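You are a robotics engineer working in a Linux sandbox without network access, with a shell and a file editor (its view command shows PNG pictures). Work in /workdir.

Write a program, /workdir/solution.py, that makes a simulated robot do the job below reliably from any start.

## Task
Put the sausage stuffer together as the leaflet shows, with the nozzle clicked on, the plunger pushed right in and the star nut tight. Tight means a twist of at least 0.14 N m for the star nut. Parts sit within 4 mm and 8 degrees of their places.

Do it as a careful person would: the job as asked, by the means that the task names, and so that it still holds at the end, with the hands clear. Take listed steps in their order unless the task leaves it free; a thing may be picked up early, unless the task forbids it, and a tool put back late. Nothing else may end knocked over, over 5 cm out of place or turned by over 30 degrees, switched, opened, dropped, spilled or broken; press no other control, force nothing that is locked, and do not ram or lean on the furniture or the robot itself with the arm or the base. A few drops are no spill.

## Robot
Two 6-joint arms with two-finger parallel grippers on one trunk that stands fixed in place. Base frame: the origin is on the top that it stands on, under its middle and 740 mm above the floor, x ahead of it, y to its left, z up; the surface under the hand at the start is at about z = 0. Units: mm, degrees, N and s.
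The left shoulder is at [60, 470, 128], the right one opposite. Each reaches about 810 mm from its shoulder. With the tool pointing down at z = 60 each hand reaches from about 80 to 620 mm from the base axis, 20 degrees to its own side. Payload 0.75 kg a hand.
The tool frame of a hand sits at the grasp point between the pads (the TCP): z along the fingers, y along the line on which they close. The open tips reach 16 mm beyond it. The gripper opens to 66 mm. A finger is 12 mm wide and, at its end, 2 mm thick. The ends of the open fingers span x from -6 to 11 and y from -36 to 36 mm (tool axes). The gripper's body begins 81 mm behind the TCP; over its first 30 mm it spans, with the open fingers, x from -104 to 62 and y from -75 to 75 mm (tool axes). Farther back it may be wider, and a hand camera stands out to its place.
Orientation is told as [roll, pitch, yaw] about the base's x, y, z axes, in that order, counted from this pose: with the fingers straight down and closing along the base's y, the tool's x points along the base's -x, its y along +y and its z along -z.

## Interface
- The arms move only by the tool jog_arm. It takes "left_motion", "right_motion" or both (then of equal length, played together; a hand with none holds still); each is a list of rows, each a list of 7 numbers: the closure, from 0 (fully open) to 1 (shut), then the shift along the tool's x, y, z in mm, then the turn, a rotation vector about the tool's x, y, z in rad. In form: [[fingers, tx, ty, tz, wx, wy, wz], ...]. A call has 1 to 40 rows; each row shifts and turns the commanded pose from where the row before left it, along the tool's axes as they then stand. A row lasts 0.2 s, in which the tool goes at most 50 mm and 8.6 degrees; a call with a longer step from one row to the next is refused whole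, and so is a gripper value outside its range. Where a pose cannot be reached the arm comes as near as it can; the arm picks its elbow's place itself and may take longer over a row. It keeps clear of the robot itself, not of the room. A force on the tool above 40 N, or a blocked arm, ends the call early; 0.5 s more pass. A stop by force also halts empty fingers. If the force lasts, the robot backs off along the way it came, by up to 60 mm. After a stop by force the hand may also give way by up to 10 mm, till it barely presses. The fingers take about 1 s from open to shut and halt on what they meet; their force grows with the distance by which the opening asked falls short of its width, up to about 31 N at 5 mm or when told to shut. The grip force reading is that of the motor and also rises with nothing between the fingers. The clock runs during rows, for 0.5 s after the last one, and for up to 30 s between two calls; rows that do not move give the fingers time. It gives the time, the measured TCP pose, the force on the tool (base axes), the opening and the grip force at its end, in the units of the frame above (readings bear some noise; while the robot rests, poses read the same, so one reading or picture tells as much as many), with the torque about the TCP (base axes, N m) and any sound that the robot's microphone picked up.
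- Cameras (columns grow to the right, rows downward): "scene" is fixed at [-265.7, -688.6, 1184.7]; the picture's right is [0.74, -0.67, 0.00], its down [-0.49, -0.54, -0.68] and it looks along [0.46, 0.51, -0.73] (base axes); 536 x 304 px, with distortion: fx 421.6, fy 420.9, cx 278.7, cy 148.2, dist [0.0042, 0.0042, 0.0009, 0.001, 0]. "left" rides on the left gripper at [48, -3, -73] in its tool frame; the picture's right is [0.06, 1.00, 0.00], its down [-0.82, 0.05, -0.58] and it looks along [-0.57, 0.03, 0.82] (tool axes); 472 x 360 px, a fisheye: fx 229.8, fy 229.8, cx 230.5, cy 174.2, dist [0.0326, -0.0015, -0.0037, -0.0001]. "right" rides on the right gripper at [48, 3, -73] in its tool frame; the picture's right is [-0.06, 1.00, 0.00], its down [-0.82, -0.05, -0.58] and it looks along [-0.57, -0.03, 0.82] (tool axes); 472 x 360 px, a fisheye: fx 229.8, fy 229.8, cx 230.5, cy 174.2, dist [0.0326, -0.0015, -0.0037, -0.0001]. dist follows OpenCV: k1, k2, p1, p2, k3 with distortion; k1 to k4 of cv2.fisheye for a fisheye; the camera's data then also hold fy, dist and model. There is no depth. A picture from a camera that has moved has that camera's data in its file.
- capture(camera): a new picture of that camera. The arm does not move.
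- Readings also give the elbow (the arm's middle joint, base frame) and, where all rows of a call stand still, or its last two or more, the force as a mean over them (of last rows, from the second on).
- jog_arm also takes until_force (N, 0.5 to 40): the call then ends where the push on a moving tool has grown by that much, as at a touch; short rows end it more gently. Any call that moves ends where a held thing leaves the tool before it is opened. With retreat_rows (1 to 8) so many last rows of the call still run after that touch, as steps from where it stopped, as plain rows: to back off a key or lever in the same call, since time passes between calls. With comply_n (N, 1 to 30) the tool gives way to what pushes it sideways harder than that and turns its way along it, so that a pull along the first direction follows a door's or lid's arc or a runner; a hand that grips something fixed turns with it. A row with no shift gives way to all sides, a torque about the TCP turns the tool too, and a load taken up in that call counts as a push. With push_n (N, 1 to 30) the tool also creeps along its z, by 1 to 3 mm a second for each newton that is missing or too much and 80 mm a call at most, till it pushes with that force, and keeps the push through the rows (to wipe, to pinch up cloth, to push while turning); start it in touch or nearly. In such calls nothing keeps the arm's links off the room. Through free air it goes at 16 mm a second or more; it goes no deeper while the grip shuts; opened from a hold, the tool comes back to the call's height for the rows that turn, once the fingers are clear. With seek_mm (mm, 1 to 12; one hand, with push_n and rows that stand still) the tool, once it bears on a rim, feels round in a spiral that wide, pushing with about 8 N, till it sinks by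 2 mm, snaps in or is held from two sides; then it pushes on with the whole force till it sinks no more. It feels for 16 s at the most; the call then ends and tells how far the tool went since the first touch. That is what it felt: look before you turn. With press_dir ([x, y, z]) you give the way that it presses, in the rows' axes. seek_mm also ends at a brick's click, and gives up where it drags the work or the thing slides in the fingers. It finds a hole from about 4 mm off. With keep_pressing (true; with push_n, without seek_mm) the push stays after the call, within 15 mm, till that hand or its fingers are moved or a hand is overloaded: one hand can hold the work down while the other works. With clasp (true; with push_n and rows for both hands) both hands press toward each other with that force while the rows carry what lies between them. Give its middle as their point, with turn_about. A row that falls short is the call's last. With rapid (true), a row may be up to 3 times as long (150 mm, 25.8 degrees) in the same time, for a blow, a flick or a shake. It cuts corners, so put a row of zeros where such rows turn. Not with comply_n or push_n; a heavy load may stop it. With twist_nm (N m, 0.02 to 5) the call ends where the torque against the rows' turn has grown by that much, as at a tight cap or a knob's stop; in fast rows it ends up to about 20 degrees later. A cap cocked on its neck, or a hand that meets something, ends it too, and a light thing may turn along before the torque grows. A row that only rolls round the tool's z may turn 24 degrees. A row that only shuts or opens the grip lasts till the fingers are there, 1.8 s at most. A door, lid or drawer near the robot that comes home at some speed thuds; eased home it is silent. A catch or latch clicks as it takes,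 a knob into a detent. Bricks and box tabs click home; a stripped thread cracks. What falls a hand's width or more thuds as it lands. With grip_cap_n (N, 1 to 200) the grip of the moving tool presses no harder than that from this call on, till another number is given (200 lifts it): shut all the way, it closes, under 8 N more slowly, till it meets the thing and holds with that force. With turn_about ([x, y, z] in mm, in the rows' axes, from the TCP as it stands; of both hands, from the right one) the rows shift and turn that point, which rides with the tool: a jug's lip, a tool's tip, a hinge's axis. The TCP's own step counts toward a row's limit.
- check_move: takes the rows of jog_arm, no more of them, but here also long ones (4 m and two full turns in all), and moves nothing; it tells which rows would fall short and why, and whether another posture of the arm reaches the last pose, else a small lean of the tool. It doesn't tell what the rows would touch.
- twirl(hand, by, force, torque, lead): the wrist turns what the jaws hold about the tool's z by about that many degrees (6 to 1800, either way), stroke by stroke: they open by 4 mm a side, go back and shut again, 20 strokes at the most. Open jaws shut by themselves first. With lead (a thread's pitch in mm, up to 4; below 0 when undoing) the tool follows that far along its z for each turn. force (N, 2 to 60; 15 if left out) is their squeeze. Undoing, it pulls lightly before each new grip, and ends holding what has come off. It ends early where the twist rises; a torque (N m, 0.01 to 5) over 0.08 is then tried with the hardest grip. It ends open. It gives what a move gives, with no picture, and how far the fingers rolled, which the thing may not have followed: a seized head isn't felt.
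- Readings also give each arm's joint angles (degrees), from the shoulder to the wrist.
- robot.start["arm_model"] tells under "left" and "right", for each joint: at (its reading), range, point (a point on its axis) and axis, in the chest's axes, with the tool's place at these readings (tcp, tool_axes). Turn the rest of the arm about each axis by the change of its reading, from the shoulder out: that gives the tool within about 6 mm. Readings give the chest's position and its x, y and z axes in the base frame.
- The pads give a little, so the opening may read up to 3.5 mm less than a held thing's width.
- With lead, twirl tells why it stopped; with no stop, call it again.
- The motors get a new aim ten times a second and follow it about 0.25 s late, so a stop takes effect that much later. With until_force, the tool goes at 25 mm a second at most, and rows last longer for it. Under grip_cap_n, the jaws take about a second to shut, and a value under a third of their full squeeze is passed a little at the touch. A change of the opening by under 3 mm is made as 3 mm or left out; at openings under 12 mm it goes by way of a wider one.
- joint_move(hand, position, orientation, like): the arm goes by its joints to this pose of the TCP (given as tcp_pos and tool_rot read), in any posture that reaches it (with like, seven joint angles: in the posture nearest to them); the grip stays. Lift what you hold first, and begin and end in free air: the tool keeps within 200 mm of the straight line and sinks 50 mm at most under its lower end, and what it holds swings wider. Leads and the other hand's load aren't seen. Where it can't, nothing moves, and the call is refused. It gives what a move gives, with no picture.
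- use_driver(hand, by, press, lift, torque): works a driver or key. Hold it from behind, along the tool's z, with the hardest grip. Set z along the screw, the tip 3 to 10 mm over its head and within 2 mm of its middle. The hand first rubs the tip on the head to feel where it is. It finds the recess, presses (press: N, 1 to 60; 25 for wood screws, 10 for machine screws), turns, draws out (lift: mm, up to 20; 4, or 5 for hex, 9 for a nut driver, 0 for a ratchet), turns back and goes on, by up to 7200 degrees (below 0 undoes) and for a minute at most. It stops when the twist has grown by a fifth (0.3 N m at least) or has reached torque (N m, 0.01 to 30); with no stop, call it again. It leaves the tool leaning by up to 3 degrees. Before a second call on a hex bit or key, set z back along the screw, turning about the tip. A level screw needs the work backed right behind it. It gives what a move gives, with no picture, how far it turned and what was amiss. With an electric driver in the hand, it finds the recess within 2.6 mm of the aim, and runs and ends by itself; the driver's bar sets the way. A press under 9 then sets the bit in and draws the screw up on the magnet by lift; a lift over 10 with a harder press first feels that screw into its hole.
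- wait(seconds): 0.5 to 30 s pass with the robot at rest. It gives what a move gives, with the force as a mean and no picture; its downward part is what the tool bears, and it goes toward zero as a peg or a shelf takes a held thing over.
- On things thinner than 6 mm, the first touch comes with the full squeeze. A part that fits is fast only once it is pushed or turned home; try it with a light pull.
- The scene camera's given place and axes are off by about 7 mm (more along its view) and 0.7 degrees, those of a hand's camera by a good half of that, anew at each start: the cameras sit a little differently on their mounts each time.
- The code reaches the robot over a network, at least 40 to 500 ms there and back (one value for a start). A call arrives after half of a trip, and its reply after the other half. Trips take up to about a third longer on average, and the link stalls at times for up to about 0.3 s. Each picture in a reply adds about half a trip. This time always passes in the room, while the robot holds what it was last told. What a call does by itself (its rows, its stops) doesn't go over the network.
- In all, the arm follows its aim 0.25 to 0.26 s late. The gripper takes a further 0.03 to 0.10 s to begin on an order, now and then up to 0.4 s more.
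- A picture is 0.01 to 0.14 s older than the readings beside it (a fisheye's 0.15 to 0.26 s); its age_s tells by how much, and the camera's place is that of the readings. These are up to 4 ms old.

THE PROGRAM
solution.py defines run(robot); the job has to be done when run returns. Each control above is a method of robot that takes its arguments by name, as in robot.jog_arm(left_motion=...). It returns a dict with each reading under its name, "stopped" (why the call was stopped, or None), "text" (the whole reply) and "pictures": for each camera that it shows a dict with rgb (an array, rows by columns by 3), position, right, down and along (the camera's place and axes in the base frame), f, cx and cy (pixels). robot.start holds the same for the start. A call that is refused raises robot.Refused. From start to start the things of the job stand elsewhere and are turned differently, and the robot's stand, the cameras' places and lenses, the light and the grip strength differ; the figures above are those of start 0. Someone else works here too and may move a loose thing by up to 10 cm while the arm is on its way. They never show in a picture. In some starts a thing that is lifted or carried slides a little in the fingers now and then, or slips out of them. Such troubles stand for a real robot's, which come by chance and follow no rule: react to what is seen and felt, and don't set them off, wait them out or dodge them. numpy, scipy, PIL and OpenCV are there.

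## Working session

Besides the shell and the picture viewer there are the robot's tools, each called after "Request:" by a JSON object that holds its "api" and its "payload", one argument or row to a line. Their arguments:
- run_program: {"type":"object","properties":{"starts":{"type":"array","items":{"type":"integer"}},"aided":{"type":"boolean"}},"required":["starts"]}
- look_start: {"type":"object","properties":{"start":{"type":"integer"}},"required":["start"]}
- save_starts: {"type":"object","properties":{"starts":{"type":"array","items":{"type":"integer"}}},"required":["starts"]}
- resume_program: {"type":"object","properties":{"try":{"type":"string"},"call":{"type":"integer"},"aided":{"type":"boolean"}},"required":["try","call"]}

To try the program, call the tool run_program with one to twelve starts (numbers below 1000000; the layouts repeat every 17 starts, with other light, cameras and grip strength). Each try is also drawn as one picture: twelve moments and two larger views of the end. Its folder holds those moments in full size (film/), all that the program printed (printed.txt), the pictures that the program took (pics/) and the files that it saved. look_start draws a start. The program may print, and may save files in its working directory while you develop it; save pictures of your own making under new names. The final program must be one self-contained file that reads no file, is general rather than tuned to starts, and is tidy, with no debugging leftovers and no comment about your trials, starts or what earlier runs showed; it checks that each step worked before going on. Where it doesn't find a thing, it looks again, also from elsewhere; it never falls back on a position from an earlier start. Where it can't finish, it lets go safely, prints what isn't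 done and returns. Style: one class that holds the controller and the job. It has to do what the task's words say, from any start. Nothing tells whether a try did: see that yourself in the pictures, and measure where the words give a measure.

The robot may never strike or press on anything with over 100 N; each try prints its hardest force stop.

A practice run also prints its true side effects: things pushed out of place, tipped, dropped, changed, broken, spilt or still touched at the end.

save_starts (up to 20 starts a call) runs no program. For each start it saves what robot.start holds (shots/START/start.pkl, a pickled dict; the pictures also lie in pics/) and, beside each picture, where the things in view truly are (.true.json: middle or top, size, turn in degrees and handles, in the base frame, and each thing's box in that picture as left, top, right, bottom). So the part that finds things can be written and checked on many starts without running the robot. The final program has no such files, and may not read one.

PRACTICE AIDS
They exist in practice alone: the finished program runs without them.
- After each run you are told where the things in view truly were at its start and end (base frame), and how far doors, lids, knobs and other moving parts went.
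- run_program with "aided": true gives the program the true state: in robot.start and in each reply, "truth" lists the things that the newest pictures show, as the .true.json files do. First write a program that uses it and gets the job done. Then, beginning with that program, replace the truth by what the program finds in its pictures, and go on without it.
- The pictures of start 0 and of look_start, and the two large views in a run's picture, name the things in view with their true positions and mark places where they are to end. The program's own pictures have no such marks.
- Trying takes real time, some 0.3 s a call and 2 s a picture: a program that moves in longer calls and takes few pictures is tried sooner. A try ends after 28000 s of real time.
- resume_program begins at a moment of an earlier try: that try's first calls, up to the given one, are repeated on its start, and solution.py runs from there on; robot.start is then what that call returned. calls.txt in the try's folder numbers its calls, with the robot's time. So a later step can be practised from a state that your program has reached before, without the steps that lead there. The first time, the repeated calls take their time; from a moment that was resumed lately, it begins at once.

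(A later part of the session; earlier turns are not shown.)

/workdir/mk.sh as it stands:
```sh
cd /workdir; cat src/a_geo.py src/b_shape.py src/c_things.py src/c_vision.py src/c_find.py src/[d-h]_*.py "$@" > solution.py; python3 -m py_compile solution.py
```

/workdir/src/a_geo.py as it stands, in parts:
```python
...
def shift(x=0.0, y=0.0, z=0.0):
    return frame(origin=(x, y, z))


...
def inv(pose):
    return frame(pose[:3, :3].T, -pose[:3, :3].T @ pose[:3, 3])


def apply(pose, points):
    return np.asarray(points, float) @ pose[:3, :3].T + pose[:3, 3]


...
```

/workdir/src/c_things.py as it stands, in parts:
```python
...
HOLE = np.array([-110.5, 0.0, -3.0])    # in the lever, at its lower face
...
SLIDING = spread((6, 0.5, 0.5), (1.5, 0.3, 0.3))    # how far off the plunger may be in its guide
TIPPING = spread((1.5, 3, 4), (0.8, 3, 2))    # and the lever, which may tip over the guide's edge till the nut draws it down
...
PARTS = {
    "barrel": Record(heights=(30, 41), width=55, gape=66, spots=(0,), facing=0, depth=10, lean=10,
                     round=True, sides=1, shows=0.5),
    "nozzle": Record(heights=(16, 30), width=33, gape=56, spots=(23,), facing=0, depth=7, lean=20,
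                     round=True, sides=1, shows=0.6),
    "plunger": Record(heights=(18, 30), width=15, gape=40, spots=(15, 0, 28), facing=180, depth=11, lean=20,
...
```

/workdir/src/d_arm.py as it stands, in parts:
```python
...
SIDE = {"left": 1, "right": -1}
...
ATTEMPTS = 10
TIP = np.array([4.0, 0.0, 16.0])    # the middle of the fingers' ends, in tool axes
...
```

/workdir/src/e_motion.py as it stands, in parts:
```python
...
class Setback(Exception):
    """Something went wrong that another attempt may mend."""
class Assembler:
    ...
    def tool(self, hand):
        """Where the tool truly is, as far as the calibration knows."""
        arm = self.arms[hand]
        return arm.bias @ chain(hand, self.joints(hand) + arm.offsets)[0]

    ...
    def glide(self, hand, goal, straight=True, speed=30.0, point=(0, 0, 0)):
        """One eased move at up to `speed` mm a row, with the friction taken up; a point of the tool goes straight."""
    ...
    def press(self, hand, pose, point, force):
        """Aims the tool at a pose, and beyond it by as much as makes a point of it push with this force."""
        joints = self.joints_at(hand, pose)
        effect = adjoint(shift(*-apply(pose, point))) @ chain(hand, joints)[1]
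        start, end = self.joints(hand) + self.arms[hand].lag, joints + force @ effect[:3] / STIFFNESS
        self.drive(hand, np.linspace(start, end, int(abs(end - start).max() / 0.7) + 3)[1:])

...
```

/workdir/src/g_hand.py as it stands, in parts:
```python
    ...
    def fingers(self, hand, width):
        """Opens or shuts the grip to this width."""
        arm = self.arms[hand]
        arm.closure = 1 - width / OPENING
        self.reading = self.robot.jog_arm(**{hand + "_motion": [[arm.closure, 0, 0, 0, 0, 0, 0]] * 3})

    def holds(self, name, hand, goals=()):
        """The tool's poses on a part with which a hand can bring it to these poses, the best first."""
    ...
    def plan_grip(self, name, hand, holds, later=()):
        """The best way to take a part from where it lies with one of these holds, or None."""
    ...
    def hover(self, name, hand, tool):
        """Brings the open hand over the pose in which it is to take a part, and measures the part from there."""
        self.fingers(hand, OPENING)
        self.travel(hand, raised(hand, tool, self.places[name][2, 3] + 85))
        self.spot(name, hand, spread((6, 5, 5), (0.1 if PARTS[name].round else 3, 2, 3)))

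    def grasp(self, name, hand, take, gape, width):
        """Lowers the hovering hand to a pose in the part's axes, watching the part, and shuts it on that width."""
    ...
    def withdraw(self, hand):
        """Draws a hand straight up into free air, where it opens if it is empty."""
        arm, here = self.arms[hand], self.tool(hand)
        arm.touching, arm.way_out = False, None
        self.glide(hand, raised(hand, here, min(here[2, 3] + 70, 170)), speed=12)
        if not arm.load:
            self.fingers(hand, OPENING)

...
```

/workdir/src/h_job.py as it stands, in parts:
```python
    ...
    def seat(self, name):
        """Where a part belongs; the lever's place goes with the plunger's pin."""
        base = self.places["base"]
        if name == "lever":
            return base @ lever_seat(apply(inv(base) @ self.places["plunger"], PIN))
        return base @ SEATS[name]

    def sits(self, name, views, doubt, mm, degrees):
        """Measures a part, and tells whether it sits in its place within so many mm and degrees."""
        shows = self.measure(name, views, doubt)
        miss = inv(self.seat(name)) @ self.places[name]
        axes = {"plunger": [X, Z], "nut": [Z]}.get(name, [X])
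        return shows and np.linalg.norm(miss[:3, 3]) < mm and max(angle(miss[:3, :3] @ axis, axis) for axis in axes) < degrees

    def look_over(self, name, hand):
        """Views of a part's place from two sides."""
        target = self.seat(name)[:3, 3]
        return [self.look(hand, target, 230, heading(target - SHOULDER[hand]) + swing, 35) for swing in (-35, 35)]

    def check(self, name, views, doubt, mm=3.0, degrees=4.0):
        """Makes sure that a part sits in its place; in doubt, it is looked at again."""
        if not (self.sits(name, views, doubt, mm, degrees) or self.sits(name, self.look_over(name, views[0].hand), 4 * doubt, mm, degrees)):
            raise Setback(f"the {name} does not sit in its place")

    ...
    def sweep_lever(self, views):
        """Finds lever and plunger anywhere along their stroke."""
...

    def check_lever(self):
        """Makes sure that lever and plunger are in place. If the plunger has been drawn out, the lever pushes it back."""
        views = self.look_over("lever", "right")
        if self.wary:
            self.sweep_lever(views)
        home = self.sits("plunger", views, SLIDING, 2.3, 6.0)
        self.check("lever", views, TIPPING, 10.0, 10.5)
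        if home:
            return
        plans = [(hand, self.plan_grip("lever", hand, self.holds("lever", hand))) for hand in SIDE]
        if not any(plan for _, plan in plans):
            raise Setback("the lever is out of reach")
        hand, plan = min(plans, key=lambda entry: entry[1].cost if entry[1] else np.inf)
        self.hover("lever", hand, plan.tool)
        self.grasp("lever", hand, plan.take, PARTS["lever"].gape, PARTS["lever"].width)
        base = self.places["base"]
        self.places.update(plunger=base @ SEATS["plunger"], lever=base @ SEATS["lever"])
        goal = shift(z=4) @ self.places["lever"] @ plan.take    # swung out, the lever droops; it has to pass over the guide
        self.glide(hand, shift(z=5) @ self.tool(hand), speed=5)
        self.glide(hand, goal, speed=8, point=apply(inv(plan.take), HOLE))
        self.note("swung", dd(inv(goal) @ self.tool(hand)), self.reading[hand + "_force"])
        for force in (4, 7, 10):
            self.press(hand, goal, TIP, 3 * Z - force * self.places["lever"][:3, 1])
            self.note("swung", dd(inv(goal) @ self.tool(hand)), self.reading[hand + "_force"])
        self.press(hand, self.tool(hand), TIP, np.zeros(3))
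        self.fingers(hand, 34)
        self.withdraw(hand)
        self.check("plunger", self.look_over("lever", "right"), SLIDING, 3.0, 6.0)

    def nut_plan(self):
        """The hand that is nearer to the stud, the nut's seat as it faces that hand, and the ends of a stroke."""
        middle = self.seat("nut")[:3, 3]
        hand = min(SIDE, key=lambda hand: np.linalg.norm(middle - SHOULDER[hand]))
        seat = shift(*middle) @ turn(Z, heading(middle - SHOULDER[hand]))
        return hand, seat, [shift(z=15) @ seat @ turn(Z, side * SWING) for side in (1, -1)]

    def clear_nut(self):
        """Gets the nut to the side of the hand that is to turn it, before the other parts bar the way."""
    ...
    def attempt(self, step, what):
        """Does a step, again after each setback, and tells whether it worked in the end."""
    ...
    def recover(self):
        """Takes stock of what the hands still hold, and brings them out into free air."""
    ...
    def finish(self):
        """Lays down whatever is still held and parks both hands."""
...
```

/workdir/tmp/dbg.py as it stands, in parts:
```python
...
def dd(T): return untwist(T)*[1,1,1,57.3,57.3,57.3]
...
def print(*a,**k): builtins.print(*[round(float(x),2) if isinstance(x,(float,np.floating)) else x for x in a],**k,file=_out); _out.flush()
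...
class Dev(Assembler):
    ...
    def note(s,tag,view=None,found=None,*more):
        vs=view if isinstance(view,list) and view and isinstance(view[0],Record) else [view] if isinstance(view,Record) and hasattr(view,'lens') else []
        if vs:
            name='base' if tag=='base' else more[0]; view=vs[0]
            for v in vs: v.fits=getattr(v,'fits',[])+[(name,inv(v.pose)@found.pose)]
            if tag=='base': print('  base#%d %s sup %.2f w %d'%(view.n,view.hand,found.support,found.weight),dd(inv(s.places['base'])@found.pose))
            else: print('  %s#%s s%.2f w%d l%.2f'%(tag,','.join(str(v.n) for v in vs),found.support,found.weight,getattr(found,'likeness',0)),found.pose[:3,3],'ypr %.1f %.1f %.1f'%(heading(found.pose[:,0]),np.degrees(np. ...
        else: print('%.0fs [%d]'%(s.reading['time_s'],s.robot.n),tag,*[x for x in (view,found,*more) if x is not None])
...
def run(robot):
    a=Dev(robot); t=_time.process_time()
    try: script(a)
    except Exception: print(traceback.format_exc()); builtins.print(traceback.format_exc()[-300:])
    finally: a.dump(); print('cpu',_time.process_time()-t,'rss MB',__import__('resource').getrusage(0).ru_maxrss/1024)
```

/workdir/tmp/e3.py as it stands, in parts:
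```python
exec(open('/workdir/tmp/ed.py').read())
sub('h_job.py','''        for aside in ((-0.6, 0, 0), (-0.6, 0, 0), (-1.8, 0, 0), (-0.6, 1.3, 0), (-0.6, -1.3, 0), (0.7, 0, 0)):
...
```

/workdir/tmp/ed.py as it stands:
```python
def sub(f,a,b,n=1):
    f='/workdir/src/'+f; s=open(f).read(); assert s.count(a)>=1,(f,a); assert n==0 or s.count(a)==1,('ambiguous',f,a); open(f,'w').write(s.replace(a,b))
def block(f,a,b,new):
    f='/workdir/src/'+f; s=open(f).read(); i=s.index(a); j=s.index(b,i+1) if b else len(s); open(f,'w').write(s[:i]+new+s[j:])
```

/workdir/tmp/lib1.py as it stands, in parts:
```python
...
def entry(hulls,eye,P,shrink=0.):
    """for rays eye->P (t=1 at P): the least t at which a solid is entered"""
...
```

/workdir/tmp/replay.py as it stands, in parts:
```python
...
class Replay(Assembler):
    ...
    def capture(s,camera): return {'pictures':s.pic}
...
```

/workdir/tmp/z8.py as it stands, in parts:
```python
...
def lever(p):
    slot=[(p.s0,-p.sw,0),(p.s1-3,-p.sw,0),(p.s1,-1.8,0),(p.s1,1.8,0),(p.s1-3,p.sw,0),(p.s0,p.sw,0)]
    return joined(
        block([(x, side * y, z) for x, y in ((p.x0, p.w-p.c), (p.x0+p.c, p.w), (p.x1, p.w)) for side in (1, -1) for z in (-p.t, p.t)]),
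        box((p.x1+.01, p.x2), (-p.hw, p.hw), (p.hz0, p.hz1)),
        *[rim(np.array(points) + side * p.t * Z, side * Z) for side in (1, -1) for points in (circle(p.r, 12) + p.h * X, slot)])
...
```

```bash
cd /workdir; cat tmp/emb.py | cut -c1-300; cat lg.sh | cut -c1-300
```

```text
import sys,zlib,base64,pickle
raw=open(sys.argv[1],'rb').read()
open('/workdir/tmp/state.py','w').write('STATE=%r\n'%base64.b64encode(zlib.compress(raw)).decode()); print('call',pickle.loads(raw)['n'])
grep -v "base#\|bias\|fingers\|\] aim\|   sink" /workdir/runs/$1/dbg.txt | sed -n "/${2:-.}/,/${3:-NEVER}/p" | sed 's/  */ /g' | cut -c1-190
```

```bash
cd /workdir; cat > tmp/xl.py <<'E'
def pull(s,out):
    s.wary=False
    plans = [(hand, s.plan_grip("lever", hand, s.holds("lever", hand))) for hand in SIDE]
    hand, plan = min(plans, key=lambda entry: entry[1].cost if entry[1] else np.inf)
    s.hover("lever", hand, plan.tool); s.grasp("lever", hand, plan.take, 40, 23)
    keep=dict(s.places)
    s.places['plunger']=s.seat('plunger')@shift(out); goal=s.seat('lever')
    s.glide(hand, goal@plan.take, speed=8, point=apply(inv(plan.take), HOLE))
    s.press(hand, s.tool(hand), TIP, np.zeros(3)); s.fingers(hand,34); s.withdraw(hand)
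    s.places=keep; print('Setback INJECT out',out)
def truth(s,tag):
    r=s.robot.capture(camera='right'); t=r.get('truth'); t=t['things'] if isinstance(t,dict) else t
    print('Setback TRUTH',tag,[(x['name'][-7:],x.get('middle'),x.get('turn',x.get('turn_deg'))) for x in t or [] if x['name'] in('plunger','stuffer lever')])
def script(a):
    global ATTEMPTS
    a.run(); ATTEMPTS=4
    for out in (55,30,14):
        try:
            a.check_lever(); truth(a,'before'); pull(a,out)
        except Setback as e: print('Setback INJECT failed',e); a.recover()
        ok=a.attempt(a.check_lever,'RECHECK'); truth(a,ok)
        if not ok: break
    a.finish()
E
sh mk.sh tmp/dbg.py tmp/xl.py
```

```text
(no output)
```

Request:
{"api": "run_program", "payload": {
  "starts": [102,31,32,39,41,47],
  "aided": true
}}

```text
start 102: the program ran to its end; ended at 2241 s after 1357 calls; force stops 2, the hardest at 40 N; side effects: none; picture: runs/073_start102/film.png
truly, at the start (base frame, mm): stuffer barrel middle [273.0, 259.0, 42.0], turned 10.0 degrees; plunger middle [308.0, -132.0, 33.0], turned -83.0 degrees; stuffer lever middle [570.0, -306.0, 8.0], turned -90.0 degrees; sausage nozzle middle [446.0, 379.0, 30.0], turned -141.0 degrees; star nut middle [448.0, 276.0, 11.0], turned 154.0 degrees; barrel rest middle [269.0, 260.0, 15.0], turned -80.0 degrees; plunger rest middle [307.0, -124.0, 14.0], turned -83.0 degrees; nozzle rest middle [444.0, 374.0, 13.0], turned -121.0 degrees; leaflet middle [703.0, 117.0, 133.0], turned -89.0 degrees; lever rest middle [561.0, -272.0, 8.0], turned 180.0 degrees
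truly, at the end (base frame, mm): stuffer barrel middle [421.0, 119.0, 68.0], turned -1.0 degrees; plunger middle [421.0, 59.0, 68.0], turned -90.0 degrees; stuffer lever middle [401.0, -18.0, 78.0], turned 143.0 degrees; sausage nozzle middle [421.0, 225.0, 68.0], turned 0.0 degrees; star nut middle [490.0, -85.0, 93.0], turned 32.0 degrees; nozzle rest middle [444.0, 374.0, 13.0], turned -121.0 degrees; barrel rest middle [269.0, 260.0, 15.0], turned -80.0 degrees; lever rest middle [561.0, -272.0, 8.0], turned 180.0 degrees; plunger rest middle [304.0, -125.0, 14.0], turned -84.0 degrees

start 31: the program ran to its end; ended at 2345 s after 1324 calls; force stops 3, the hardest at 40 N; side effects: none; picture: runs/073_start31/film.png
truly, at the start (base frame, mm): stuffer barrel middle [262.0, 217.0, 42.0], turned 8.0 degrees; plunger middle [290.0, -119.0, 33.0], turned -95.0 degrees; stuffer lever middle [554.0, -242.0, 8.0], turned -91.0 degrees; sausage nozzle middle [446.0, 347.0, 30.0], turned -89.0 degrees; star nut middle [552.0, 217.0, 11.0], turned -127.0 degrees; plunger rest middle [291.0, -112.0, 14.0], turned -95.0 degrees; barrel rest middle [259.0, 218.0, 15.0], turned -82.0 degrees; lever rest middle [506.0, -268.0, 8.0], turned -179.0 degrees; nozzle rest middle [448.0, 342.0, 13.0], turned -69.0 degrees; leaflet middle [702.0, 117.0, 133.0], turned -92.0 degrees
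truly, at the end (base frame, mm): stuffer barrel middle [419.0, 118.0, 68.0], turned -1.0 degrees; plunger middle [420.0, 38.0, 69.0], turned -89.0 degrees; stuffer lever middle [390.0, -39.0, 77.0], turned 156.0 degrees; sausage nozzle middle [419.0, 225.0, 68.0], turned -131.0 degrees; star nut middle [490.0, -85.0, 93.0], turned -30.0 degrees; nozzle rest middle [448.0, 342.0, 13.0], turned -69.0 degrees; barrel rest middle [259.0, 218.0, 15.0], turned -82.0 degrees; lever rest middle [506.0, -268.0, 8.0], turned -179.0 degrees; plunger rest middle [291.0, -111.0, 14.0], turned -95.0 degrees

start 32: the program ran to its end; ended at 2255 s after 1251 calls; force stops 1, the hardest at 40 N; side effects: none; picture: runs/073_start32/film.png
truly, at the start (base frame, mm): stuffer barrel middle [192.0, 80.0, 42.0], turned -22.0 degrees; plunger middle [120.0, -192.0, 33.0], turned -66.0 degrees; stuffer lever middle [467.0, -201.0, 6.0], turned 87.0 degrees; sausage nozzle middle [136.0, 237.0, 30.0], turned -80.0 degrees; star nut middle [440.0, 162.0, 11.0], turned 42.0 degrees; barrel rest middle [189.0, 83.0, 15.0], turned -112.0 degrees; nozzle rest middle [138.0, 232.0, 13.0], turned -60.0 degrees; plunger rest middle [116.0, -185.0, 14.0], turned -66.0 degrees; lever rest middle [380.0, -390.0, 8.0], turned 180.0 degrees; leaflet middle [601.0, 15.0, 133.0], turned -90.0 degrees
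truly, at the end (base frame, mm): stuffer barrel middle [321.0, 19.0, 68.0], turned -1.0 degrees; plunger middle [321.0, -42.0, 68.0], turned -90.0 degrees; stuffer lever middle [301.0, -119.0, 78.0], turned 144.0 degrees; sausage nozzle middle [321.0, 125.0, 68.0], turned -6.0 degrees; star nut middle [390.0, -185.0, 93.0], turned 90.0 degrees; lever rest middle [380.0, -390.0, 8.0], turned 180.0 degrees; nozzle rest middle [138.0, 232.0, 13.0], turned -60.0 degrees; meat basin middle [580.0, 480.0, 36.0], turned -90.0 degrees; plunger rest middle [116.0, -186.0, 14.0], turned -67.0 degrees

start 39: the program ran to its end; ended at 2607 s after 1404 calls; force stops 1, the hardest at 40 N; side effects: none; picture: runs/073_start39/film.png
truly, at the start (base frame, mm): stuffer barrel middle [147.0, 215.0, 42.0], turned 33.0 degrees; plunger middle [250.0, -101.0, 33.0], turned -94.0 degrees; stuffer lever middle [415.0, -196.0, 8.0], turned 88.0 degrees; sausage nozzle middle [243.0, 424.0, 30.0], turned -145.0 degrees; star nut middle [377.0, 412.0, 11.0], turned -124.0 degrees; nozzle rest middle [239.0, 419.0, 13.0], turned -125.0 degrees; leaflet middle [589.0, 257.0, 133.0], turned -82.0 degrees; barrel rest middle [143.0, 215.0, 15.0], turned -57.0 degrees; meat basin middle [630.0, 630.0, 36.0], turned -90.0 degrees; lever rest middle [430.0, -240.0, 8.0], turned -180.0 degrees
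truly, at the end (base frame, mm): stuffer barrel middle [370.0, 169.0, 68.0], turned -1.0 degrees; plunger middle [370.0, 109.0, 68.0], turned -90.0 degrees; stuffer lever middle [351.0, 32.0, 78.0], turned 143.0 degrees; sausage nozzle middle [369.0, 276.0, 67.0], turned 172.0 degrees; star nut middle [440.0, -35.0, 93.0], turned -82.0 degrees; nozzle rest middle [239.0, 417.0, 13.0], turned -134.0 degrees; lever rest middle [430.0, -240.0, 8.0], turned -180.0 degrees; barrel rest middle [143.0, 215.0, 15.0], turned -57.0 degrees; leaflet middle [589.0, 257.0, 133.0], turned -82.0 degrees; plunger rest middle [248.0, -94.0, 14.0], turned -94.0 degrees

start 41: the program ran to its end; ended at 2090 s after 1265 calls; force stops 0; side effects: none; picture: runs/073_start41/film.png
truly, at the start (base frame, mm): stuffer barrel middle [227.0, 212.0, 42.0], turned 33.0 degrees; plunger middle [199.0, -20.0, 33.0], turned -66.0 degrees; stuffer lever middle [431.0, -126.0, 6.0], turned -136.0 degrees; sausage nozzle middle [463.0, 399.0, 30.0], turned -146.0 degrees; star nut middle [547.0, 420.0, 11.0], turned -43.0 degrees; nozzle rest middle [460.0, 395.0, 13.0], turned -126.0 degrees; barrel rest middle [223.0, 212.0, 15.0], turned -57.0 degrees; leaflet middle [649.0, 166.0, 133.0], turned -92.0 degrees
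truly, at the end (base frame, mm): stuffer barrel middle [419.0, 219.0, 68.0], turned -1.0 degrees; plunger middle [420.0, 158.0, 68.0], turned -89.0 degrees; stuffer lever middle [402.0, 82.0, 78.0], turned 142.0 degrees; sausage nozzle middle [419.0, 325.0, 68.0], turned -6.0 degrees; star nut middle [490.0, 15.0, 93.0], turned -35.0 degrees; nozzle rest middle [460.0, 395.0, 13.0], turned -126.0 degrees; barrel rest middle [223.0, 212.0, 15.0], turned -57.0 degrees; lever rest middle [485.0, -195.0, 8.0], turned -178.0 degrees

start 47: the program ran to its end; ended at 2283 s after 1236 calls; force stops 1, the hardest at 40 N; side effects: none; picture: runs/073_start47/film.png
truly, at the start (base frame, mm): stuffer barrel middle [168.0, 149.0, 42.0], turned 14.0 degrees; plunger middle [204.0, -159.0, 33.0], turned -117.0 degrees; stuffer lever middle [454.0, -303.0, 8.0], turned -104.0 degrees; sausage nozzle middle [329.0, 360.0, 30.0], turned -129.0 degrees; star nut middle [366.0, 203.0, 11.0], turned 171.0 degrees; plunger rest middle [208.0, -152.0, 14.0], turned -117.0 degrees; barrel rest middle [164.0, 150.0, 15.0], turned -76.0 degrees; leaflet middle [617.0, 65.0, 133.0], turned -96.0 degrees; lever rest middle [418.0, -291.0, 8.0], turned 172.0 degrees; nozzle rest middle [327.0, 355.0, 13.0], turned -109.0 degrees
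truly, at the end (base frame, mm): stuffer barrel middle [371.0, 69.0, 68.0], turned 0.0 degrees; plunger middle [371.0, 9.0, 68.0], turned -90.0 degrees; stuffer lever middle [351.0, -68.0, 78.0], turned 143.0 degrees; sausage nozzle middle [371.0, 175.0, 68.0], turned 0.0 degrees; star nut middle [440.0, -135.0, 93.0], turned 31.0 degrees; nozzle rest middle [327.0, 355.0, 13.0], turned -109.0 degrees; lever rest middle [418.0, -291.0, 8.0], turned 172.0 degrees; plunger rest middle [208.0, -152.0, 14.0], turned -117.0 degrees; barrel rest middle [164.0, 150.0, 15.0], turned -76.0 degrees; meat basin middle [630.0, 530.0, 36.0], turned -90.0 degrees
```

```bash
cd /workdir; for s in 102 31 32 39 41 47; do echo == $s; grep -a "Setback\|swung\|put together" runs/073_start$s/dbg.txt | sed 's/  */ /g; s/the force on.*//' | cut -c1-130; done; grep -ah "stroke" runs/073_start{102,31,32,39,41,47}/dbg.txt | awk '$5>0.13' | cut -c1-60 | tr '\n' ';'
```

```text
== 102
Setback while putting the lever on: the fingers land on something by the lever
The stuffer is put together.
Setback TRUTH before [('plunger', None, None), ('r lever', None, None)]
Setback INJECT out 55
Setback while RECHECK: the lever does not sit in its place
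Setback while RECHECK: stopped in row 16 (right hand): 
Setback while RECHECK: stopped in row 8 (right hand): 
1888s [1158] swung [ 0.8 -1.1 2.8 0.3 0.1 -0.1] [-6.3, -8.8, -3.9]
1890s [1159] swung [-0.1 1.1 -1.5 -0.1 0. 0.3] [-2.9, -2.9, -2.7]
1891s [1160] swung [ 0.1 1.4 -1.9 -0.2 0. 0.5] [-7.0, -8.8, -5.8]
1892s [1161] swung [ 0.1 1.7 -1.9 -0.2 0. 0.6] [-8.6, -11.9, -6.1]
Setback TRUTH True [('plunger', None, None), ('r lever', None, None)]
Setback TRUTH before [('plunger', None, None), ('r lever', None, None)]
Setback INJECT out 30
Setback while RECHECK: the lever does not sit in its place
2050s [1248] swung [ -0.2 -11. 3.3 3.1 0.1 -5. ] [-19.2, -31.2, 1.1]
2051s [1249] swung [ -0.1 -10.9 3.2 3.4 0.1 -4.9] [-9.9, -11.9, 7.9]
2052s [1250] swung [ -0.1 -10.9 3.2 3.4 0.1 -4.9] [-12.2, -16.5, 5.3]
2053s [1251] swung [ -0.1 -10.9 3.2 3.4 0.1 -4.9] [-15.0, -21.4, 2.9]
Setback while RECHECK: the plunger does not sit in its place
2136s [1304] swung [ 0.6 -0.4 -0.4 -0.2 0.1 0. ] [-7.1, -11.3, -2.7]
2137s [1305] swung [ 0.1 1.9 -2.5 -0.5 0.2 0.9] [1.3, 3.7, 0.2]
2138s [1306] swung [-0. 2. -2.5 -0.5 0.2 0.9] [0.8, 1.2, -1.1]
2139s [1307] swung [-0. 2.5 -2.4 -0.6 0.2 1.5] [-2.2, -1.6, -2.0]
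Setback TRUTH True [('plunger', None, None), ('r lever', None, None)]
Setback TRUTH before [('plunger', None, None), ('r lever', None, None)]
Setback INJECT failed the lever is not between the fingers
Setback TRUTH True [('plunger', None, None), ('r lever', None, None)]
== 31
Setback while putting the plunger in: the plunger's head catches on the barrel
Setback while putting the plunger in: the plunger has swung in the fingers
The stuffer is put together.
Setback TRUTH before [('plunger', None, None), ('r lever', None, None)]
Setback INJECT out 55
Setback while RECHECK: the lever does not sit in its place
Setback while RECHECK: stopped in row 17 (right hand): 
Setback while RECHECK: stopped in row 8 (right hand): 
Setback while RECHECK: stopped in row 7 (right hand): 
Setback TRUTH False [('plunger', None, None), ('r lever', None, None)]
== 32
The stuffer is put together.
Setback TRUTH before [('plunger', None, None), ('r lever', None, None)]
Setback INJECT failed stopped in row 10 (right hand): 
Setback while RECHECK: the lever does not sit in its place
1707s [948] swung [-2.3 -8.5 2.3 1.5 -0.4 -3.8] [-8.0, -14.3, 3.3]
1709s [949] swung [-2.4 -8.4 2.2 1.7 -0.5 -3.7] [-8.2, -13.7, -3.0]
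1710s [950] swung [-2.4 -8.4 2.1 1.8 -0.6 -3.7] [-9.6, -17.4, -5.4]
1711s [951] swung [-2.4 -8.2 2. 1.9 -0.6 -3.6] [-12.3, -19.0, -4.0]
Setback while RECHECK: the plunger does not sit in its place
1808s [1004] swung [-1. -2.4 0.5 1.1 -0.1 -1.1] [2.0, 3.3, -3.1]
1809s [1005] swung [-0.9 -0.8 0.1 0.7 -0. -0.4] [-0.7, -1.6, -2.2]
1811s [1006] swung [-0.3 0.9 -0.2 0.2 -0. -0.3] [-0.1, 1.5, -2.7]
1812s [1007] swung [-0.7 2. -1.5 -0.1 -0. 0.2] [0.3, -1.0, -3.7]
Setback TRUTH True [('plunger', None, None), ('r lever', None, None)]
Setback TRUTH before [('plunger', None, None), ('r lever', None, None)]
Setback INJECT out 30
Setback while RECHECK: the lever does not sit in its place
1980s [1100] swung [ 2.4 10.7 2.5 -2.3 0.4 -3.8] [-12.1, -20.3, 3.0]
1981s [1101] swung [ 2.3 10.7 2.3 -2.5 0.4 -3.7] [-13.5, -22.6, -1.2]
1982s [1102] swung [ 2.3 10.5 2.4 -2.5 0.5 -3.7] [-13.1, -22.9, -0.8]
1984s [1103] swung [ 2.3 10.5 2.4 -2.5 0.5 -3.7] [-15.8, -25.9, -2.1]
Setback while RECHECK: the plunger does not sit in its place
2082s [1159] swung [ 0.4 1.7 1.4 -1. 0.2 -0.8] [-3.8, -4.8, 0.7]
2084s [1160] swung [ 0. -0.8 1. -0.4 0.1 -0.4] [0.7, 1.6, -2.7]
2085s [1161] swung [-0. -1.2 -0.1 -0.4 0. -0.4] [-2.8, -3.3, -5.2]
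2086s [1162] swung [ 0.3 -2.2 -0.8 -0.2 0.1 -0.1] [-3.8, -3.2, -4.9]
Setback TRUTH True [('plunger', None, None), ('r lever', None, None)]
Setback TRUTH before [('plunger', None, None), ('r lever', None, None)]
Setback INJECT out 14
2221s [1236] swung [-0.4 1.5 1.1 -0.5 -0.2 -0.9] [-3.7, -4.8, -0.5]
2223s [1237] swung [-0.7 -1.6 0.1 -0.2 -0.2 0.1] [-1.0, -0.7, -3.2]
2224s [1238] swung [-0.8 -2.1 -0.2 0. -0.3 0. ] [-0.4, -1.3, -3.8]
2226s [1239] swung [-0.7 -3.1 -0.6 0.3 -0.3 0.3] [-1.4, -1.1, -3.8]
Setback TRUTH True [('plunger', None, None), ('r lever', None, None)]
== 39
The stuffer is put together.
Setback TRUTH before [('plunger', None, None), ('r lever', None, None)]
Setback INJECT out 55
Setback while RECHECK: the lever does not sit in its place
Setback while RECHECK: stopped in row 21 (right hand): 
1967s [1079] swung [-0.6 1.7 1.4 -0.1 0. -0.6] [5.3, -7.3, -2.8]
1968s [1080] swung [ 0.5 -0.6 1.6 -0.1 -0.1 0.3] [0.5, -3.4, -4.3]
1970s [1081] swung [ 1. -1.9 1.3 0.1 0. 0.4] [-1.5, -9.4, -4.0]
1971s [1082] swung [ 1.3 -2.2 1.3 0.2 0.1 0.8] [-1.6, -11.6, -2.5]
Setback TRUTH True [('plunger', None, None), ('r lever', None, None)]
Setback TRUTH before [('plunger', None, None), ('r lever', None, None)]
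Setback INJECT out 30
Setback while RECHECK: the lever does not sit in its place
2171s [1179] swung [ 0.8 -23.7 3.9 2. -1. -2.9] [8.3, -25.0, -6.6]
2173s [1180] swung [ 0.6 -23.7 3.7 2.1 -1. -2.7] [4.0, -25.5, -8.0]
2174s [1181] swung [ 0.8 -23.8 3.5 2.1 -1. -2.7] [2.9, -27.9, -6.8]
2176s [1182] swung [ 0.6 -23.9 3.3 2.1 -1. -2.6] [3.9, -34.6, -5.4]
Setback while RECHECK: the plunger does not sit in its place
2285s [1236] swung [ 0.3 -11.4 3.3 1.1 -0.1 -3.8] [6.9, -16.9, -3.8]
2286s [1237] swung [ 0.2 -11.4 3.3 1.3 -0.1 -3.8] [-0.2, -14.8, -6.4]
2288s [1238] swung [ -0. -11.4 3.3 1.2 -0.2 -3.7] [-0.8, -17.6, -6.0]
2289s [1239] swung [ -0.2 -11.5 3.5 1.2 -0.2 -3.7] [-3.9, -17.7, -9.6]
Setback while RECHECK: the plunger does not sit in its place
2400s [1298] swung [-0.1 -0.4 1.7 0.2 0.1 0.1] [3.1, -7.4, -2.1]
2402s [1299] swung [-0.6 2.3 1.9 0. 0. 0.4] [1.4, -6.9, -3.2]
2404s [1300] swung [-1.3 3. 1.8 -0.2 -0.2 1. ] [-1.6, -6.0, -2.5]
2405s [1301] swung [-1.6 4.3 1.8 -0.4 -0.1 1.5] [-6.1, -5.3, -5.3]
Setback TRUTH True [('plunger', None, None), ('r lever', None, None)]
Setback TRUTH before [('plunger', None, None), ('r lever', None, None)]
Setback INJECT out 14
2567s [1388] swung [-0.1 -0.9 3.1 -0.1 0.2 -0.4] [9.3, -12.8, -3.5]
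2569s [1389] swung [-0.2 -0. 3. -0.1 0.1 0.2] [3.5, -9.9, -3.3]
2570s [1390] swung [-0.5 0.9 3. -0.3 0.1 0.5] [-0.2, -9.8, -2.8]
2572s [1391] swung [-1. 2.2 3.1 -0.4 0.1 0.8] [-1.1, -11.3, -5.0]
Setback TRUTH True [('plunger', None, None), ('r lever', None, None)]
== 41
The stuffer is put together.
Setback TRUTH before [('plunger', None, None), ('r lever', None, None)]
Setback INJECT out 55
Setback while RECHECK: the lever does not sit in its place
1612s [994] swung [ 0.3 -22.1 5.3 1.6 -0.2 -3.9] [7.8, -20.3, -3.7]
1614s [995] swung [ 0.3 -21.9 5.2 1.8 -0.3 -3.5] [1.4, -16.7, -7.4]
1615s [996] swung [ 0.2 -21.9 5.2 1.8 -0.3 -3.4] [1.4, -22.1, -6.2]
1616s [997] swung [ 0.1 -21.8 5.2 1.8 -0.3 -3.3] [-0.6, -23.6, -5.4]
Setback while RECHECK: the plunger does not sit in its place
1720s [1056] swung [-0.4 -2.3 3.1 0. 0.3 -0.1] [2.8, -3.4, -3.2]
1721s [1057] swung [-0.7 0.8 3.1 -0.1 0.5 0.6] [-1.5, -2.4, -5.0]
1723s [1058] swung [-0.8 0.9 3. -0.1 0.5 0.7] [-5.1, -3.0, -3.9]
1724s [1059] swung [-0.9 1.1 2.8 -0.2 0.4 0.7] [-3.3, -10.8, -1.9]
Setback TRUTH True [('plunger', None, None), ('r lever', None, None)]
Setback TRUTH before [('plunger', None, None), ('r lever', None, None)]
Setback INJECT failed the lever is not between the fingers
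Setback TRUTH True [('plunger', None, None), ('r lever', None, None)]
Setback TRUTH before [('plunger', None, None), ('r lever', None, None)]
Setback INJECT out 14
1947s [1186] swung [ 0.8 -3.3 4.8 0.3 0.5 -0.8] [4.5, -7.7, 1.1]
1948s [1187] swung [ 0.8 -3.2 4.9 0.4 0.5 -0.7] [1.2, -8.5, -0.5]
1950s [1188] swung [ 0.8 -3. 4.9 0.4 0.4 -0.4] [-2.7, -9.9, -2.7]
1951s [1189] swung [ 0.9 -2.7 4.9 0.4 0.4 -0.1] [-4.8, -10.4, -6.4]
Setback while RECHECK: the plunger does not sit in its place
2053s [1248] swung [ 0.6 -1.3 2.8 -0. 0.3 0.2] [3.5, -4.5, -1.1]
2054s [1249] swung [0.3 1.7 2.7 0.1 0.4 0.9] [1.7, -6.5, -1.2]
2056s [1250] swung [ 0.1 2.3 2.7 -0.1 0.3 1.6] [-1.4, -6.3, -2.4]
2057s [1251] swung [ 0.2 2.6 2.4 -0.2 0.4 1.8] [-1.2, -9.5, -0.5]
Setback TRUTH True [('plunger', None, None), ('r lever', None, None)]
== 47
The stuffer is put together.
Setback TRUTH before [('plunger', None, None), ('r lever', None, None)]
Setback INJECT out 55
Setback while RECHECK: the lever does not sit in its place
Setback while RECHECK: stopped in row 24 (right hand): 
1831s [999] swung [-0.6 -2.9 2.6 0.5 -0. -1. ] [-4.2, -6.3, -2.0]
1833s [1000] swung [-0.4 -1.2 2. 0.5 0.2 -0.1] [-0.2, -0.3, -3.0]
1834s [1001] swung [-0.2 0.9 1.1 -0.1 0.2 0.2] [-0.1, 0.1, -2.3]
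1835s [1002] swung [-0.2 1.5 0.6 -0.2 0.4 0.3] [-2.4, -2.4, -2.6]
Setback TRUTH True [('plunger', None, None), ('r lever', None, None)]
Setback TRUTH before [('plunger', None, None), ('r lever', None, None)]
Setback INJECT out 30
Setback while RECHECK: the lever does not sit in its place
2001s [1086] swung [-2. -9.3 3.7 2.3 -0. -4.2] [-12.2, -22.2, 1.3]
2002s [1087] swung [-2. -9.1 3.7 2.4 0. -4.1] [-15.1, -22.7, -5.7]
2004s [1088] swung [-2. -9.2 3.8 2.4 0.2 -4. ] [-14.4, -22.1, -4.4]
2005s [1089] swung [-1.9 -9.1 3.8 2.4 0.2 -4. ] [-16.4, -24.8, -3.6]
Setback while RECHECK: the plunger does not sit in its place
2104s [1142] swung [-1.2 -0.8 2.8 0.4 -0.4 0.1] [-4.1, -5.9, -0.6]
2105s [1143] swung [-0.7 0.5 2. 0.2 -0.3 0.4] [-0.6, -0.1, -2.3]
2107s [1144] swung [-0.8 1.8 1.2 -0.1 -0.2 0.7] [-3.1, -3.0, -5.0]
2108s [1145] swung [-0.9 3. 0.9 -0.4 -0. 1.7] [-4.3, -4.6, -2.7]
Setback TRUTH True [('plunger', None, None), ('r lever', None, None)]
Setback TRUTH before [('plunger', None, None), ('r lever', None, None)]
Setback INJECT out 14
2248s [1221] swung [ 0.9 0.9 2.6 -0.6 -0.1 0.2] [-5.4, -6.6, -2.2]
2250s [1222] swung [ 0.3 -0. 1.4 -0.6 -0.3 0.4] [0.3, -2.2, -3.5]
2251s [1223] swung [ 0.5 -1.8 0.8 -0.1 -0.3 0.7] [-2.9, -1.8, -3.0]
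2253s [1224] swung [ 0.5 -2. 0.6 0. -0.4 0.8] [-6.0, -7.9, -6.0]
Setback TRUTH True [('plunger', None, None), ('r lever', None, None)]
1597s [994] stroke 25 0.62 0.05 0.61 30.4;1609s [1002] stroke 26 0.58 0.05 0.61 30.4;1994s [1142] stroke 25 0.47 0.08 0.71 30.5;2007s [1149] stroke 26 0.44 0.08 0.71 30.5;1518s [851] stroke 25 0.24 -0.02 1.3 30.3;1531s [858] stroke 26 0.42 -0.02 1.3 31.1;1683s [941] stroke 25 0.32 0.02 0.39 31.0;1695s [947] stroke 26 0.53 0.02 0.39 30.4;1409s [881] stroke 26 0.72 0.07 0.11 30.4;1423s [891] stroke 27 0.61 0.07 -0.3 30.4;1562s [863] stroke 25 0.56 0.02 0.13 30.8;1575s [870] stroke 26 0.61 0.02 0.13 30.4;
```

```bash
cd /workdir; python3 - <<'E'
exec(open('tmp/ed.py').read())
s=open('src/h_job.py').read()
a=s.index('    def check_lever(self):'); b=s.index('    def nut_plan(self):')
s=s[:a]+'''    def check_lever(self):
        """Makes sure that lever and plunger are in place."""
        views = self.look_over("lever", "right")
        if self.wary:
            self.sweep_lever(views)
        home = self.sits("plunger", views, SLIDING, 2.3, 6.0)
        self.check("lever", views, TIPPING, 10.0, 10.5)
        if not home:
            self.swing_home()

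    def swing_home(self):
        """Pushes a plunger that has been drawn out back in with the lever."""
        plans = [(hand, self.plan_grip("lever", hand, self.holds("lever", hand))) for hand in SIDE]
        if not any(plan for _, plan in plans):
            raise Setback("the lever is out of reach")
        hand, plan = min(plans, key=lambda entry: entry[1].cost if entry[1] else np.inf)
        self.hover("lever", hand, plan.tool)
        self.grasp("lever", hand, plan.take, PARTS["lever"].gape, PARTS["lever"].width)
        out = max((inv(self.seat("plunger")) @ self.places["plunger"])[0, 3], 0)
        for depth in np.linspace(out, 0, int(out / 6) + 2):    # the lever droops, and has to be borne up to pass over the guide
            self.places["plunger"] = self.seat("plunger") @ shift(depth)
            self.places["lever"] = self.seat("lever")
            goal = self.places["lever"] @ plan.take
            self.press(hand, goal, TIP, (11 if out > 12 else 3) * Z)
            self.note("swung", depth, dd(inv(goal) @ self.tool(hand)), self.reading[hand + "_force"])
            if np.linalg.norm((goal - self.tool(hand))[:2, 3]) > 14:
                break
        else:
            for force in (4, 7, 10):
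                self.press(hand, goal, TIP, 3 * Z - force * self.places["lever"][:3, 1])
                self.note("pushed", dd(inv(goal) @ self.tool(hand)), self.reading[hand + "_force"])
        self.press(hand, self.tool(hand), TIP, np.zeros(3))
        self.fingers(hand, 34)
        self.withdraw(hand)
        self.check("plunger", self.look_over("lever", "right"), SLIDING, 3.0, 6.0)

'''+s[b:]
open('src/h_job.py','w').write(s)
E
sed -i "s/print('Setback TRUTH',tag,.*/print('Setback TRUTH',tag,[[v for k,v in x.items() if k.startswith(('mid','turn'))] for x in t or [] if x['name'] in('plunger','stuffer lever')])/" tmp/xl.py; sed -i "s/a.check_lever(); truth(a,'before'); pull(a,out)/pull(a,out)/" tmp/xl.py
sh mk.sh tmp/dbg.py tmp/xl.py
```

```text
(no output)
```

Request:
{"api": "run_program", "payload": {
  "starts": [102,31,32,39,41,47],
  "aided": true
}}

```text
start 102: the program ran to its end; ended at 1977 s after 1276 calls; force stops 0; side effects: none; picture: runs/074_start102/film.png
truly, at the start (base frame, mm): stuffer barrel middle [273.0, 259.0, 42.0], turned 10.0 degrees; plunger middle [308.0, -132.0, 33.0], turned -83.0 degrees; stuffer lever middle [570.0, -306.0, 8.0], turned -90.0 degrees; sausage nozzle middle [446.0, 379.0, 30.0], turned -141.0 degrees; star nut middle [448.0, 276.0, 11.0], turned 154.0 degrees; barrel rest middle [269.0, 260.0, 15.0], turned -80.0 degrees; plunger rest middle [307.0, -124.0, 14.0], turned -83.0 degrees; nozzle rest middle [444.0, 374.0, 13.0], turned -121.0 degrees; leaflet middle [703.0, 117.0, 133.0], turned -89.0 degrees; lever rest middle [561.0, -272.0, 8.0], turned 180.0 degrees
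truly, at the end (base frame, mm): stuffer barrel middle [420.0, 119.0, 68.0], turned -1.0 degrees; plunger middle [420.0, 58.0, 68.0], turned -90.0 degrees; stuffer lever middle [402.0, -18.0, 78.0], turned 143.0 degrees; sausage nozzle middle [420.0, 225.0, 68.0], turned -3.0 degrees; star nut middle [490.0, -85.0, 93.0], turned 18.0 degrees; nozzle rest middle [444.0, 374.0, 13.0], turned -121.0 degrees; barrel rest middle [269.0, 260.0, 15.0], turned -80.0 degrees; lever rest middle [561.0, -272.0, 8.0], turned 180.0 degrees; plunger rest middle [305.0, -125.0, 14.0], turned -84.0 degrees

start 31: the program ran to its end; ended at 2403 s after 1414 calls; force stops 0; side effects: none; picture: runs/074_start31/film.png
truly, at the start (base frame, mm): stuffer barrel middle [262.0, 217.0, 42.0], turned 8.0 degrees; plunger middle [290.0, -119.0, 33.0], turned -95.0 degrees; stuffer lever middle [554.0, -242.0, 8.0], turned -91.0 degrees; sausage nozzle middle [446.0, 347.0, 30.0], turned -89.0 degrees; star nut middle [552.0, 217.0, 11.0], turned -127.0 degrees; plunger rest middle [291.0, -112.0, 14.0], turned -95.0 degrees; barrel rest middle [259.0, 218.0, 15.0], turned -82.0 degrees; lever rest middle [506.0, -268.0, 8.0], turned -179.0 degrees; nozzle rest middle [448.0, 342.0, 13.0], turned -69.0 degrees; leaflet middle [702.0, 117.0, 133.0], turned -92.0 degrees
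truly, at the end (base frame, mm): stuffer barrel middle [420.0, 119.0, 68.0], turned -1.0 degrees; plunger middle [420.0, 58.0, 68.0], turned -90.0 degrees; stuffer lever middle [401.0, -19.0, 78.0], turned 143.0 degrees; sausage nozzle middle [420.0, 225.0, 68.0], turned -17.0 degrees; star nut middle [490.0, -85.0, 93.0], turned -29.0 degrees; nozzle rest middle [448.0, 342.0, 13.0], turned -69.0 degrees; barrel rest middle [259.0, 218.0, 15.0], turned -82.0 degrees; lever rest middle [506.0, -268.0, 8.0], turned -179.0 degrees; plunger rest middle [292.0, -112.0, 14.0], turned -95.0 degrees

start 32: the program ran to its end; ended at 2050 s after 1128 calls; force stops 0; side effects: none; picture: runs/074_start32/film.png
truly, at the start (base frame, mm): stuffer barrel middle [192.0, 80.0, 42.0], turned -22.0 degrees; plunger middle [120.0, -192.0, 33.0], turned -66.0 degrees; stuffer lever middle [467.0, -201.0, 6.0], turned 87.0 degrees; sausage nozzle middle [136.0, 237.0, 30.0], turned -80.0 degrees; star nut middle [440.0, 162.0, 11.0], turned 42.0 degrees; barrel rest middle [189.0, 83.0, 15.0], turned -112.0 degrees; nozzle rest middle [138.0, 232.0, 13.0], turned -60.0 degrees; plunger rest middle [116.0, -185.0, 14.0], turned -66.0 degrees; lever rest middle [380.0, -390.0, 8.0], turned 180.0 degrees; leaflet middle [601.0, 15.0, 133.0], turned -90.0 degrees
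truly, at the end (base frame, mm): stuffer barrel middle [320.0, 19.0, 68.0], turned -1.0 degrees; plunger middle [320.0, -42.0, 68.0], turned -90.0 degrees; stuffer lever middle [302.0, -118.0, 78.0], turned 143.0 degrees; sausage nozzle middle [320.0, 125.0, 68.0], turned 0.0 degrees; star nut middle [390.0, -185.0, 93.0], turned 150.0 degrees; lever rest middle [380.0, -390.0, 8.0], turned 180.0 degrees; nozzle rest middle [138.0, 232.0, 13.0], turned -60.0 degrees; meat basin middle [580.0, 480.0, 36.0], turned -90.0 degrees; plunger rest middle [115.0, -186.0, 14.0], turned -67.0 degrees

start 39: the program ran to its end; ended at 2328 s after 1274 calls; force stops 0; side effects: none; picture: runs/074_start39/film.png
truly, at the start (base frame, mm): stuffer barrel middle [147.0, 215.0, 42.0], turned 33.0 degrees; plunger middle [250.0, -101.0, 33.0], turned -94.0 degrees; stuffer lever middle [415.0, -196.0, 8.0], turned 88.0 degrees; sausage nozzle middle [243.0, 424.0, 30.0], turned -145.0 degrees; star nut middle [377.0, 412.0, 11.0], turned -124.0 degrees; nozzle rest middle [239.0, 419.0, 13.0], turned -125.0 degrees; leaflet middle [589.0, 257.0, 133.0], turned -82.0 degrees; barrel rest middle [143.0, 215.0, 15.0], turned -57.0 degrees; meat basin middle [630.0, 630.0, 36.0], turned -90.0 degrees; lever rest middle [430.0, -240.0, 8.0], turned -180.0 degrees
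truly, at the end (base frame, mm): stuffer barrel middle [371.0, 169.0, 68.0], turned -1.0 degrees; plunger middle [371.0, 109.0, 68.0], turned -90.0 degrees; stuffer lever middle [352.0, 31.0, 78.0], turned 143.0 degrees; sausage nozzle middle [370.0, 275.0, 68.0], turned 168.0 degrees; star nut middle [440.0, -35.0, 93.0], turned -83.0 degrees; nozzle rest middle [241.0, 418.0, 13.0], turned -128.0 degrees; lever rest middle [430.0, -240.0, 8.0], turned -180.0 degrees; barrel rest middle [143.0, 215.0, 15.0], turned -57.0 degrees; leaflet middle [589.0, 257.0, 133.0], turned -82.0 degrees; plunger rest middle [250.0, -94.0, 14.0], turned -94.0 degrees

start 41: the program ran to its end; ended at 1814 s after 1087 calls; force stops 0; side effects: none; picture: runs/074_start41/film.png
truly, at the start (base frame, mm): stuffer barrel middle [227.0, 212.0, 42.0], turned 33.0 degrees; plunger middle [199.0, -20.0, 33.0], turned -66.0 degrees; stuffer lever middle [431.0, -126.0, 6.0], turned -136.0 degrees; sausage nozzle middle [463.0, 399.0, 30.0], turned -146.0 degrees; star nut middle [547.0, 420.0, 11.0], turned -43.0 degrees; nozzle rest middle [460.0, 395.0, 13.0], turned -126.0 degrees; barrel rest middle [223.0, 212.0, 15.0], turned -57.0 degrees; leaflet middle [649.0, 166.0, 133.0], turned -92.0 degrees
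truly, at the end (base frame, mm): stuffer barrel middle [420.0, 219.0, 68.0], turned -1.0 degrees; plunger middle [420.0, 159.0, 68.0], turned -90.0 degrees; stuffer lever middle [402.0, 81.0, 78.0], turned 143.0 degrees; sausage nozzle middle [420.0, 325.0, 68.0], turned 0.0 degrees; star nut middle [490.0, 15.0, 93.0], turned -35.0 degrees; nozzle rest middle [460.0, 395.0, 13.0], turned -126.0 degrees; barrel rest middle [223.0, 212.0, 15.0], turned -57.0 degrees; lever rest middle [485.0, -195.0, 8.0], turned -178.0 degrees

start 47: the program ran to its end; ended at 2090 s after 1116 calls; force stops 0; side effects: none; picture: runs/074_start47/film.png
truly, at the start (base frame, mm): stuffer barrel middle [168.0, 149.0, 42.0], turned 14.0 degrees; plunger middle [204.0, -159.0, 33.0], turned -117.0 degrees; stuffer lever middle [454.0, -303.0, 8.0], turned -104.0 degrees; sausage nozzle middle [329.0, 360.0, 30.0], turned -129.0 degrees; star nut middle [366.0, 203.0, 11.0], turned 171.0 degrees; plunger rest middle [208.0, -152.0, 14.0], turned -117.0 degrees; barrel rest middle [164.0, 150.0, 15.0], turned -76.0 degrees; leaflet middle [617.0, 65.0, 133.0], turned -96.0 degrees; lever rest middle [418.0, -291.0, 8.0], turned 172.0 degrees; nozzle rest middle [327.0, 355.0, 13.0], turned -109.0 degrees
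truly, at the end (base frame, mm): stuffer barrel middle [369.0, 69.0, 68.0], turned -1.0 degrees; plunger middle [370.0, 8.0, 68.0], turned -90.0 degrees; stuffer lever middle [352.0, -68.0, 78.0], turned 142.0 degrees; sausage nozzle middle [369.0, 175.0, 68.0], turned 5.0 degrees; star nut middle [440.0, -135.0, 93.0], turned 30.0 degrees; nozzle rest middle [327.0, 355.0, 13.0], turned -109.0 degrees; lever rest middle [418.0, -291.0, 8.0], turned 172.0 degrees; plunger rest middle [207.0, -152.0, 14.0], turned -117.0 degrees; barrel rest middle [164.0, 150.0, 15.0], turned -76.0 degrees; meat basin middle [630.0, 530.0, 36.0], turned -90.0 degrees
```

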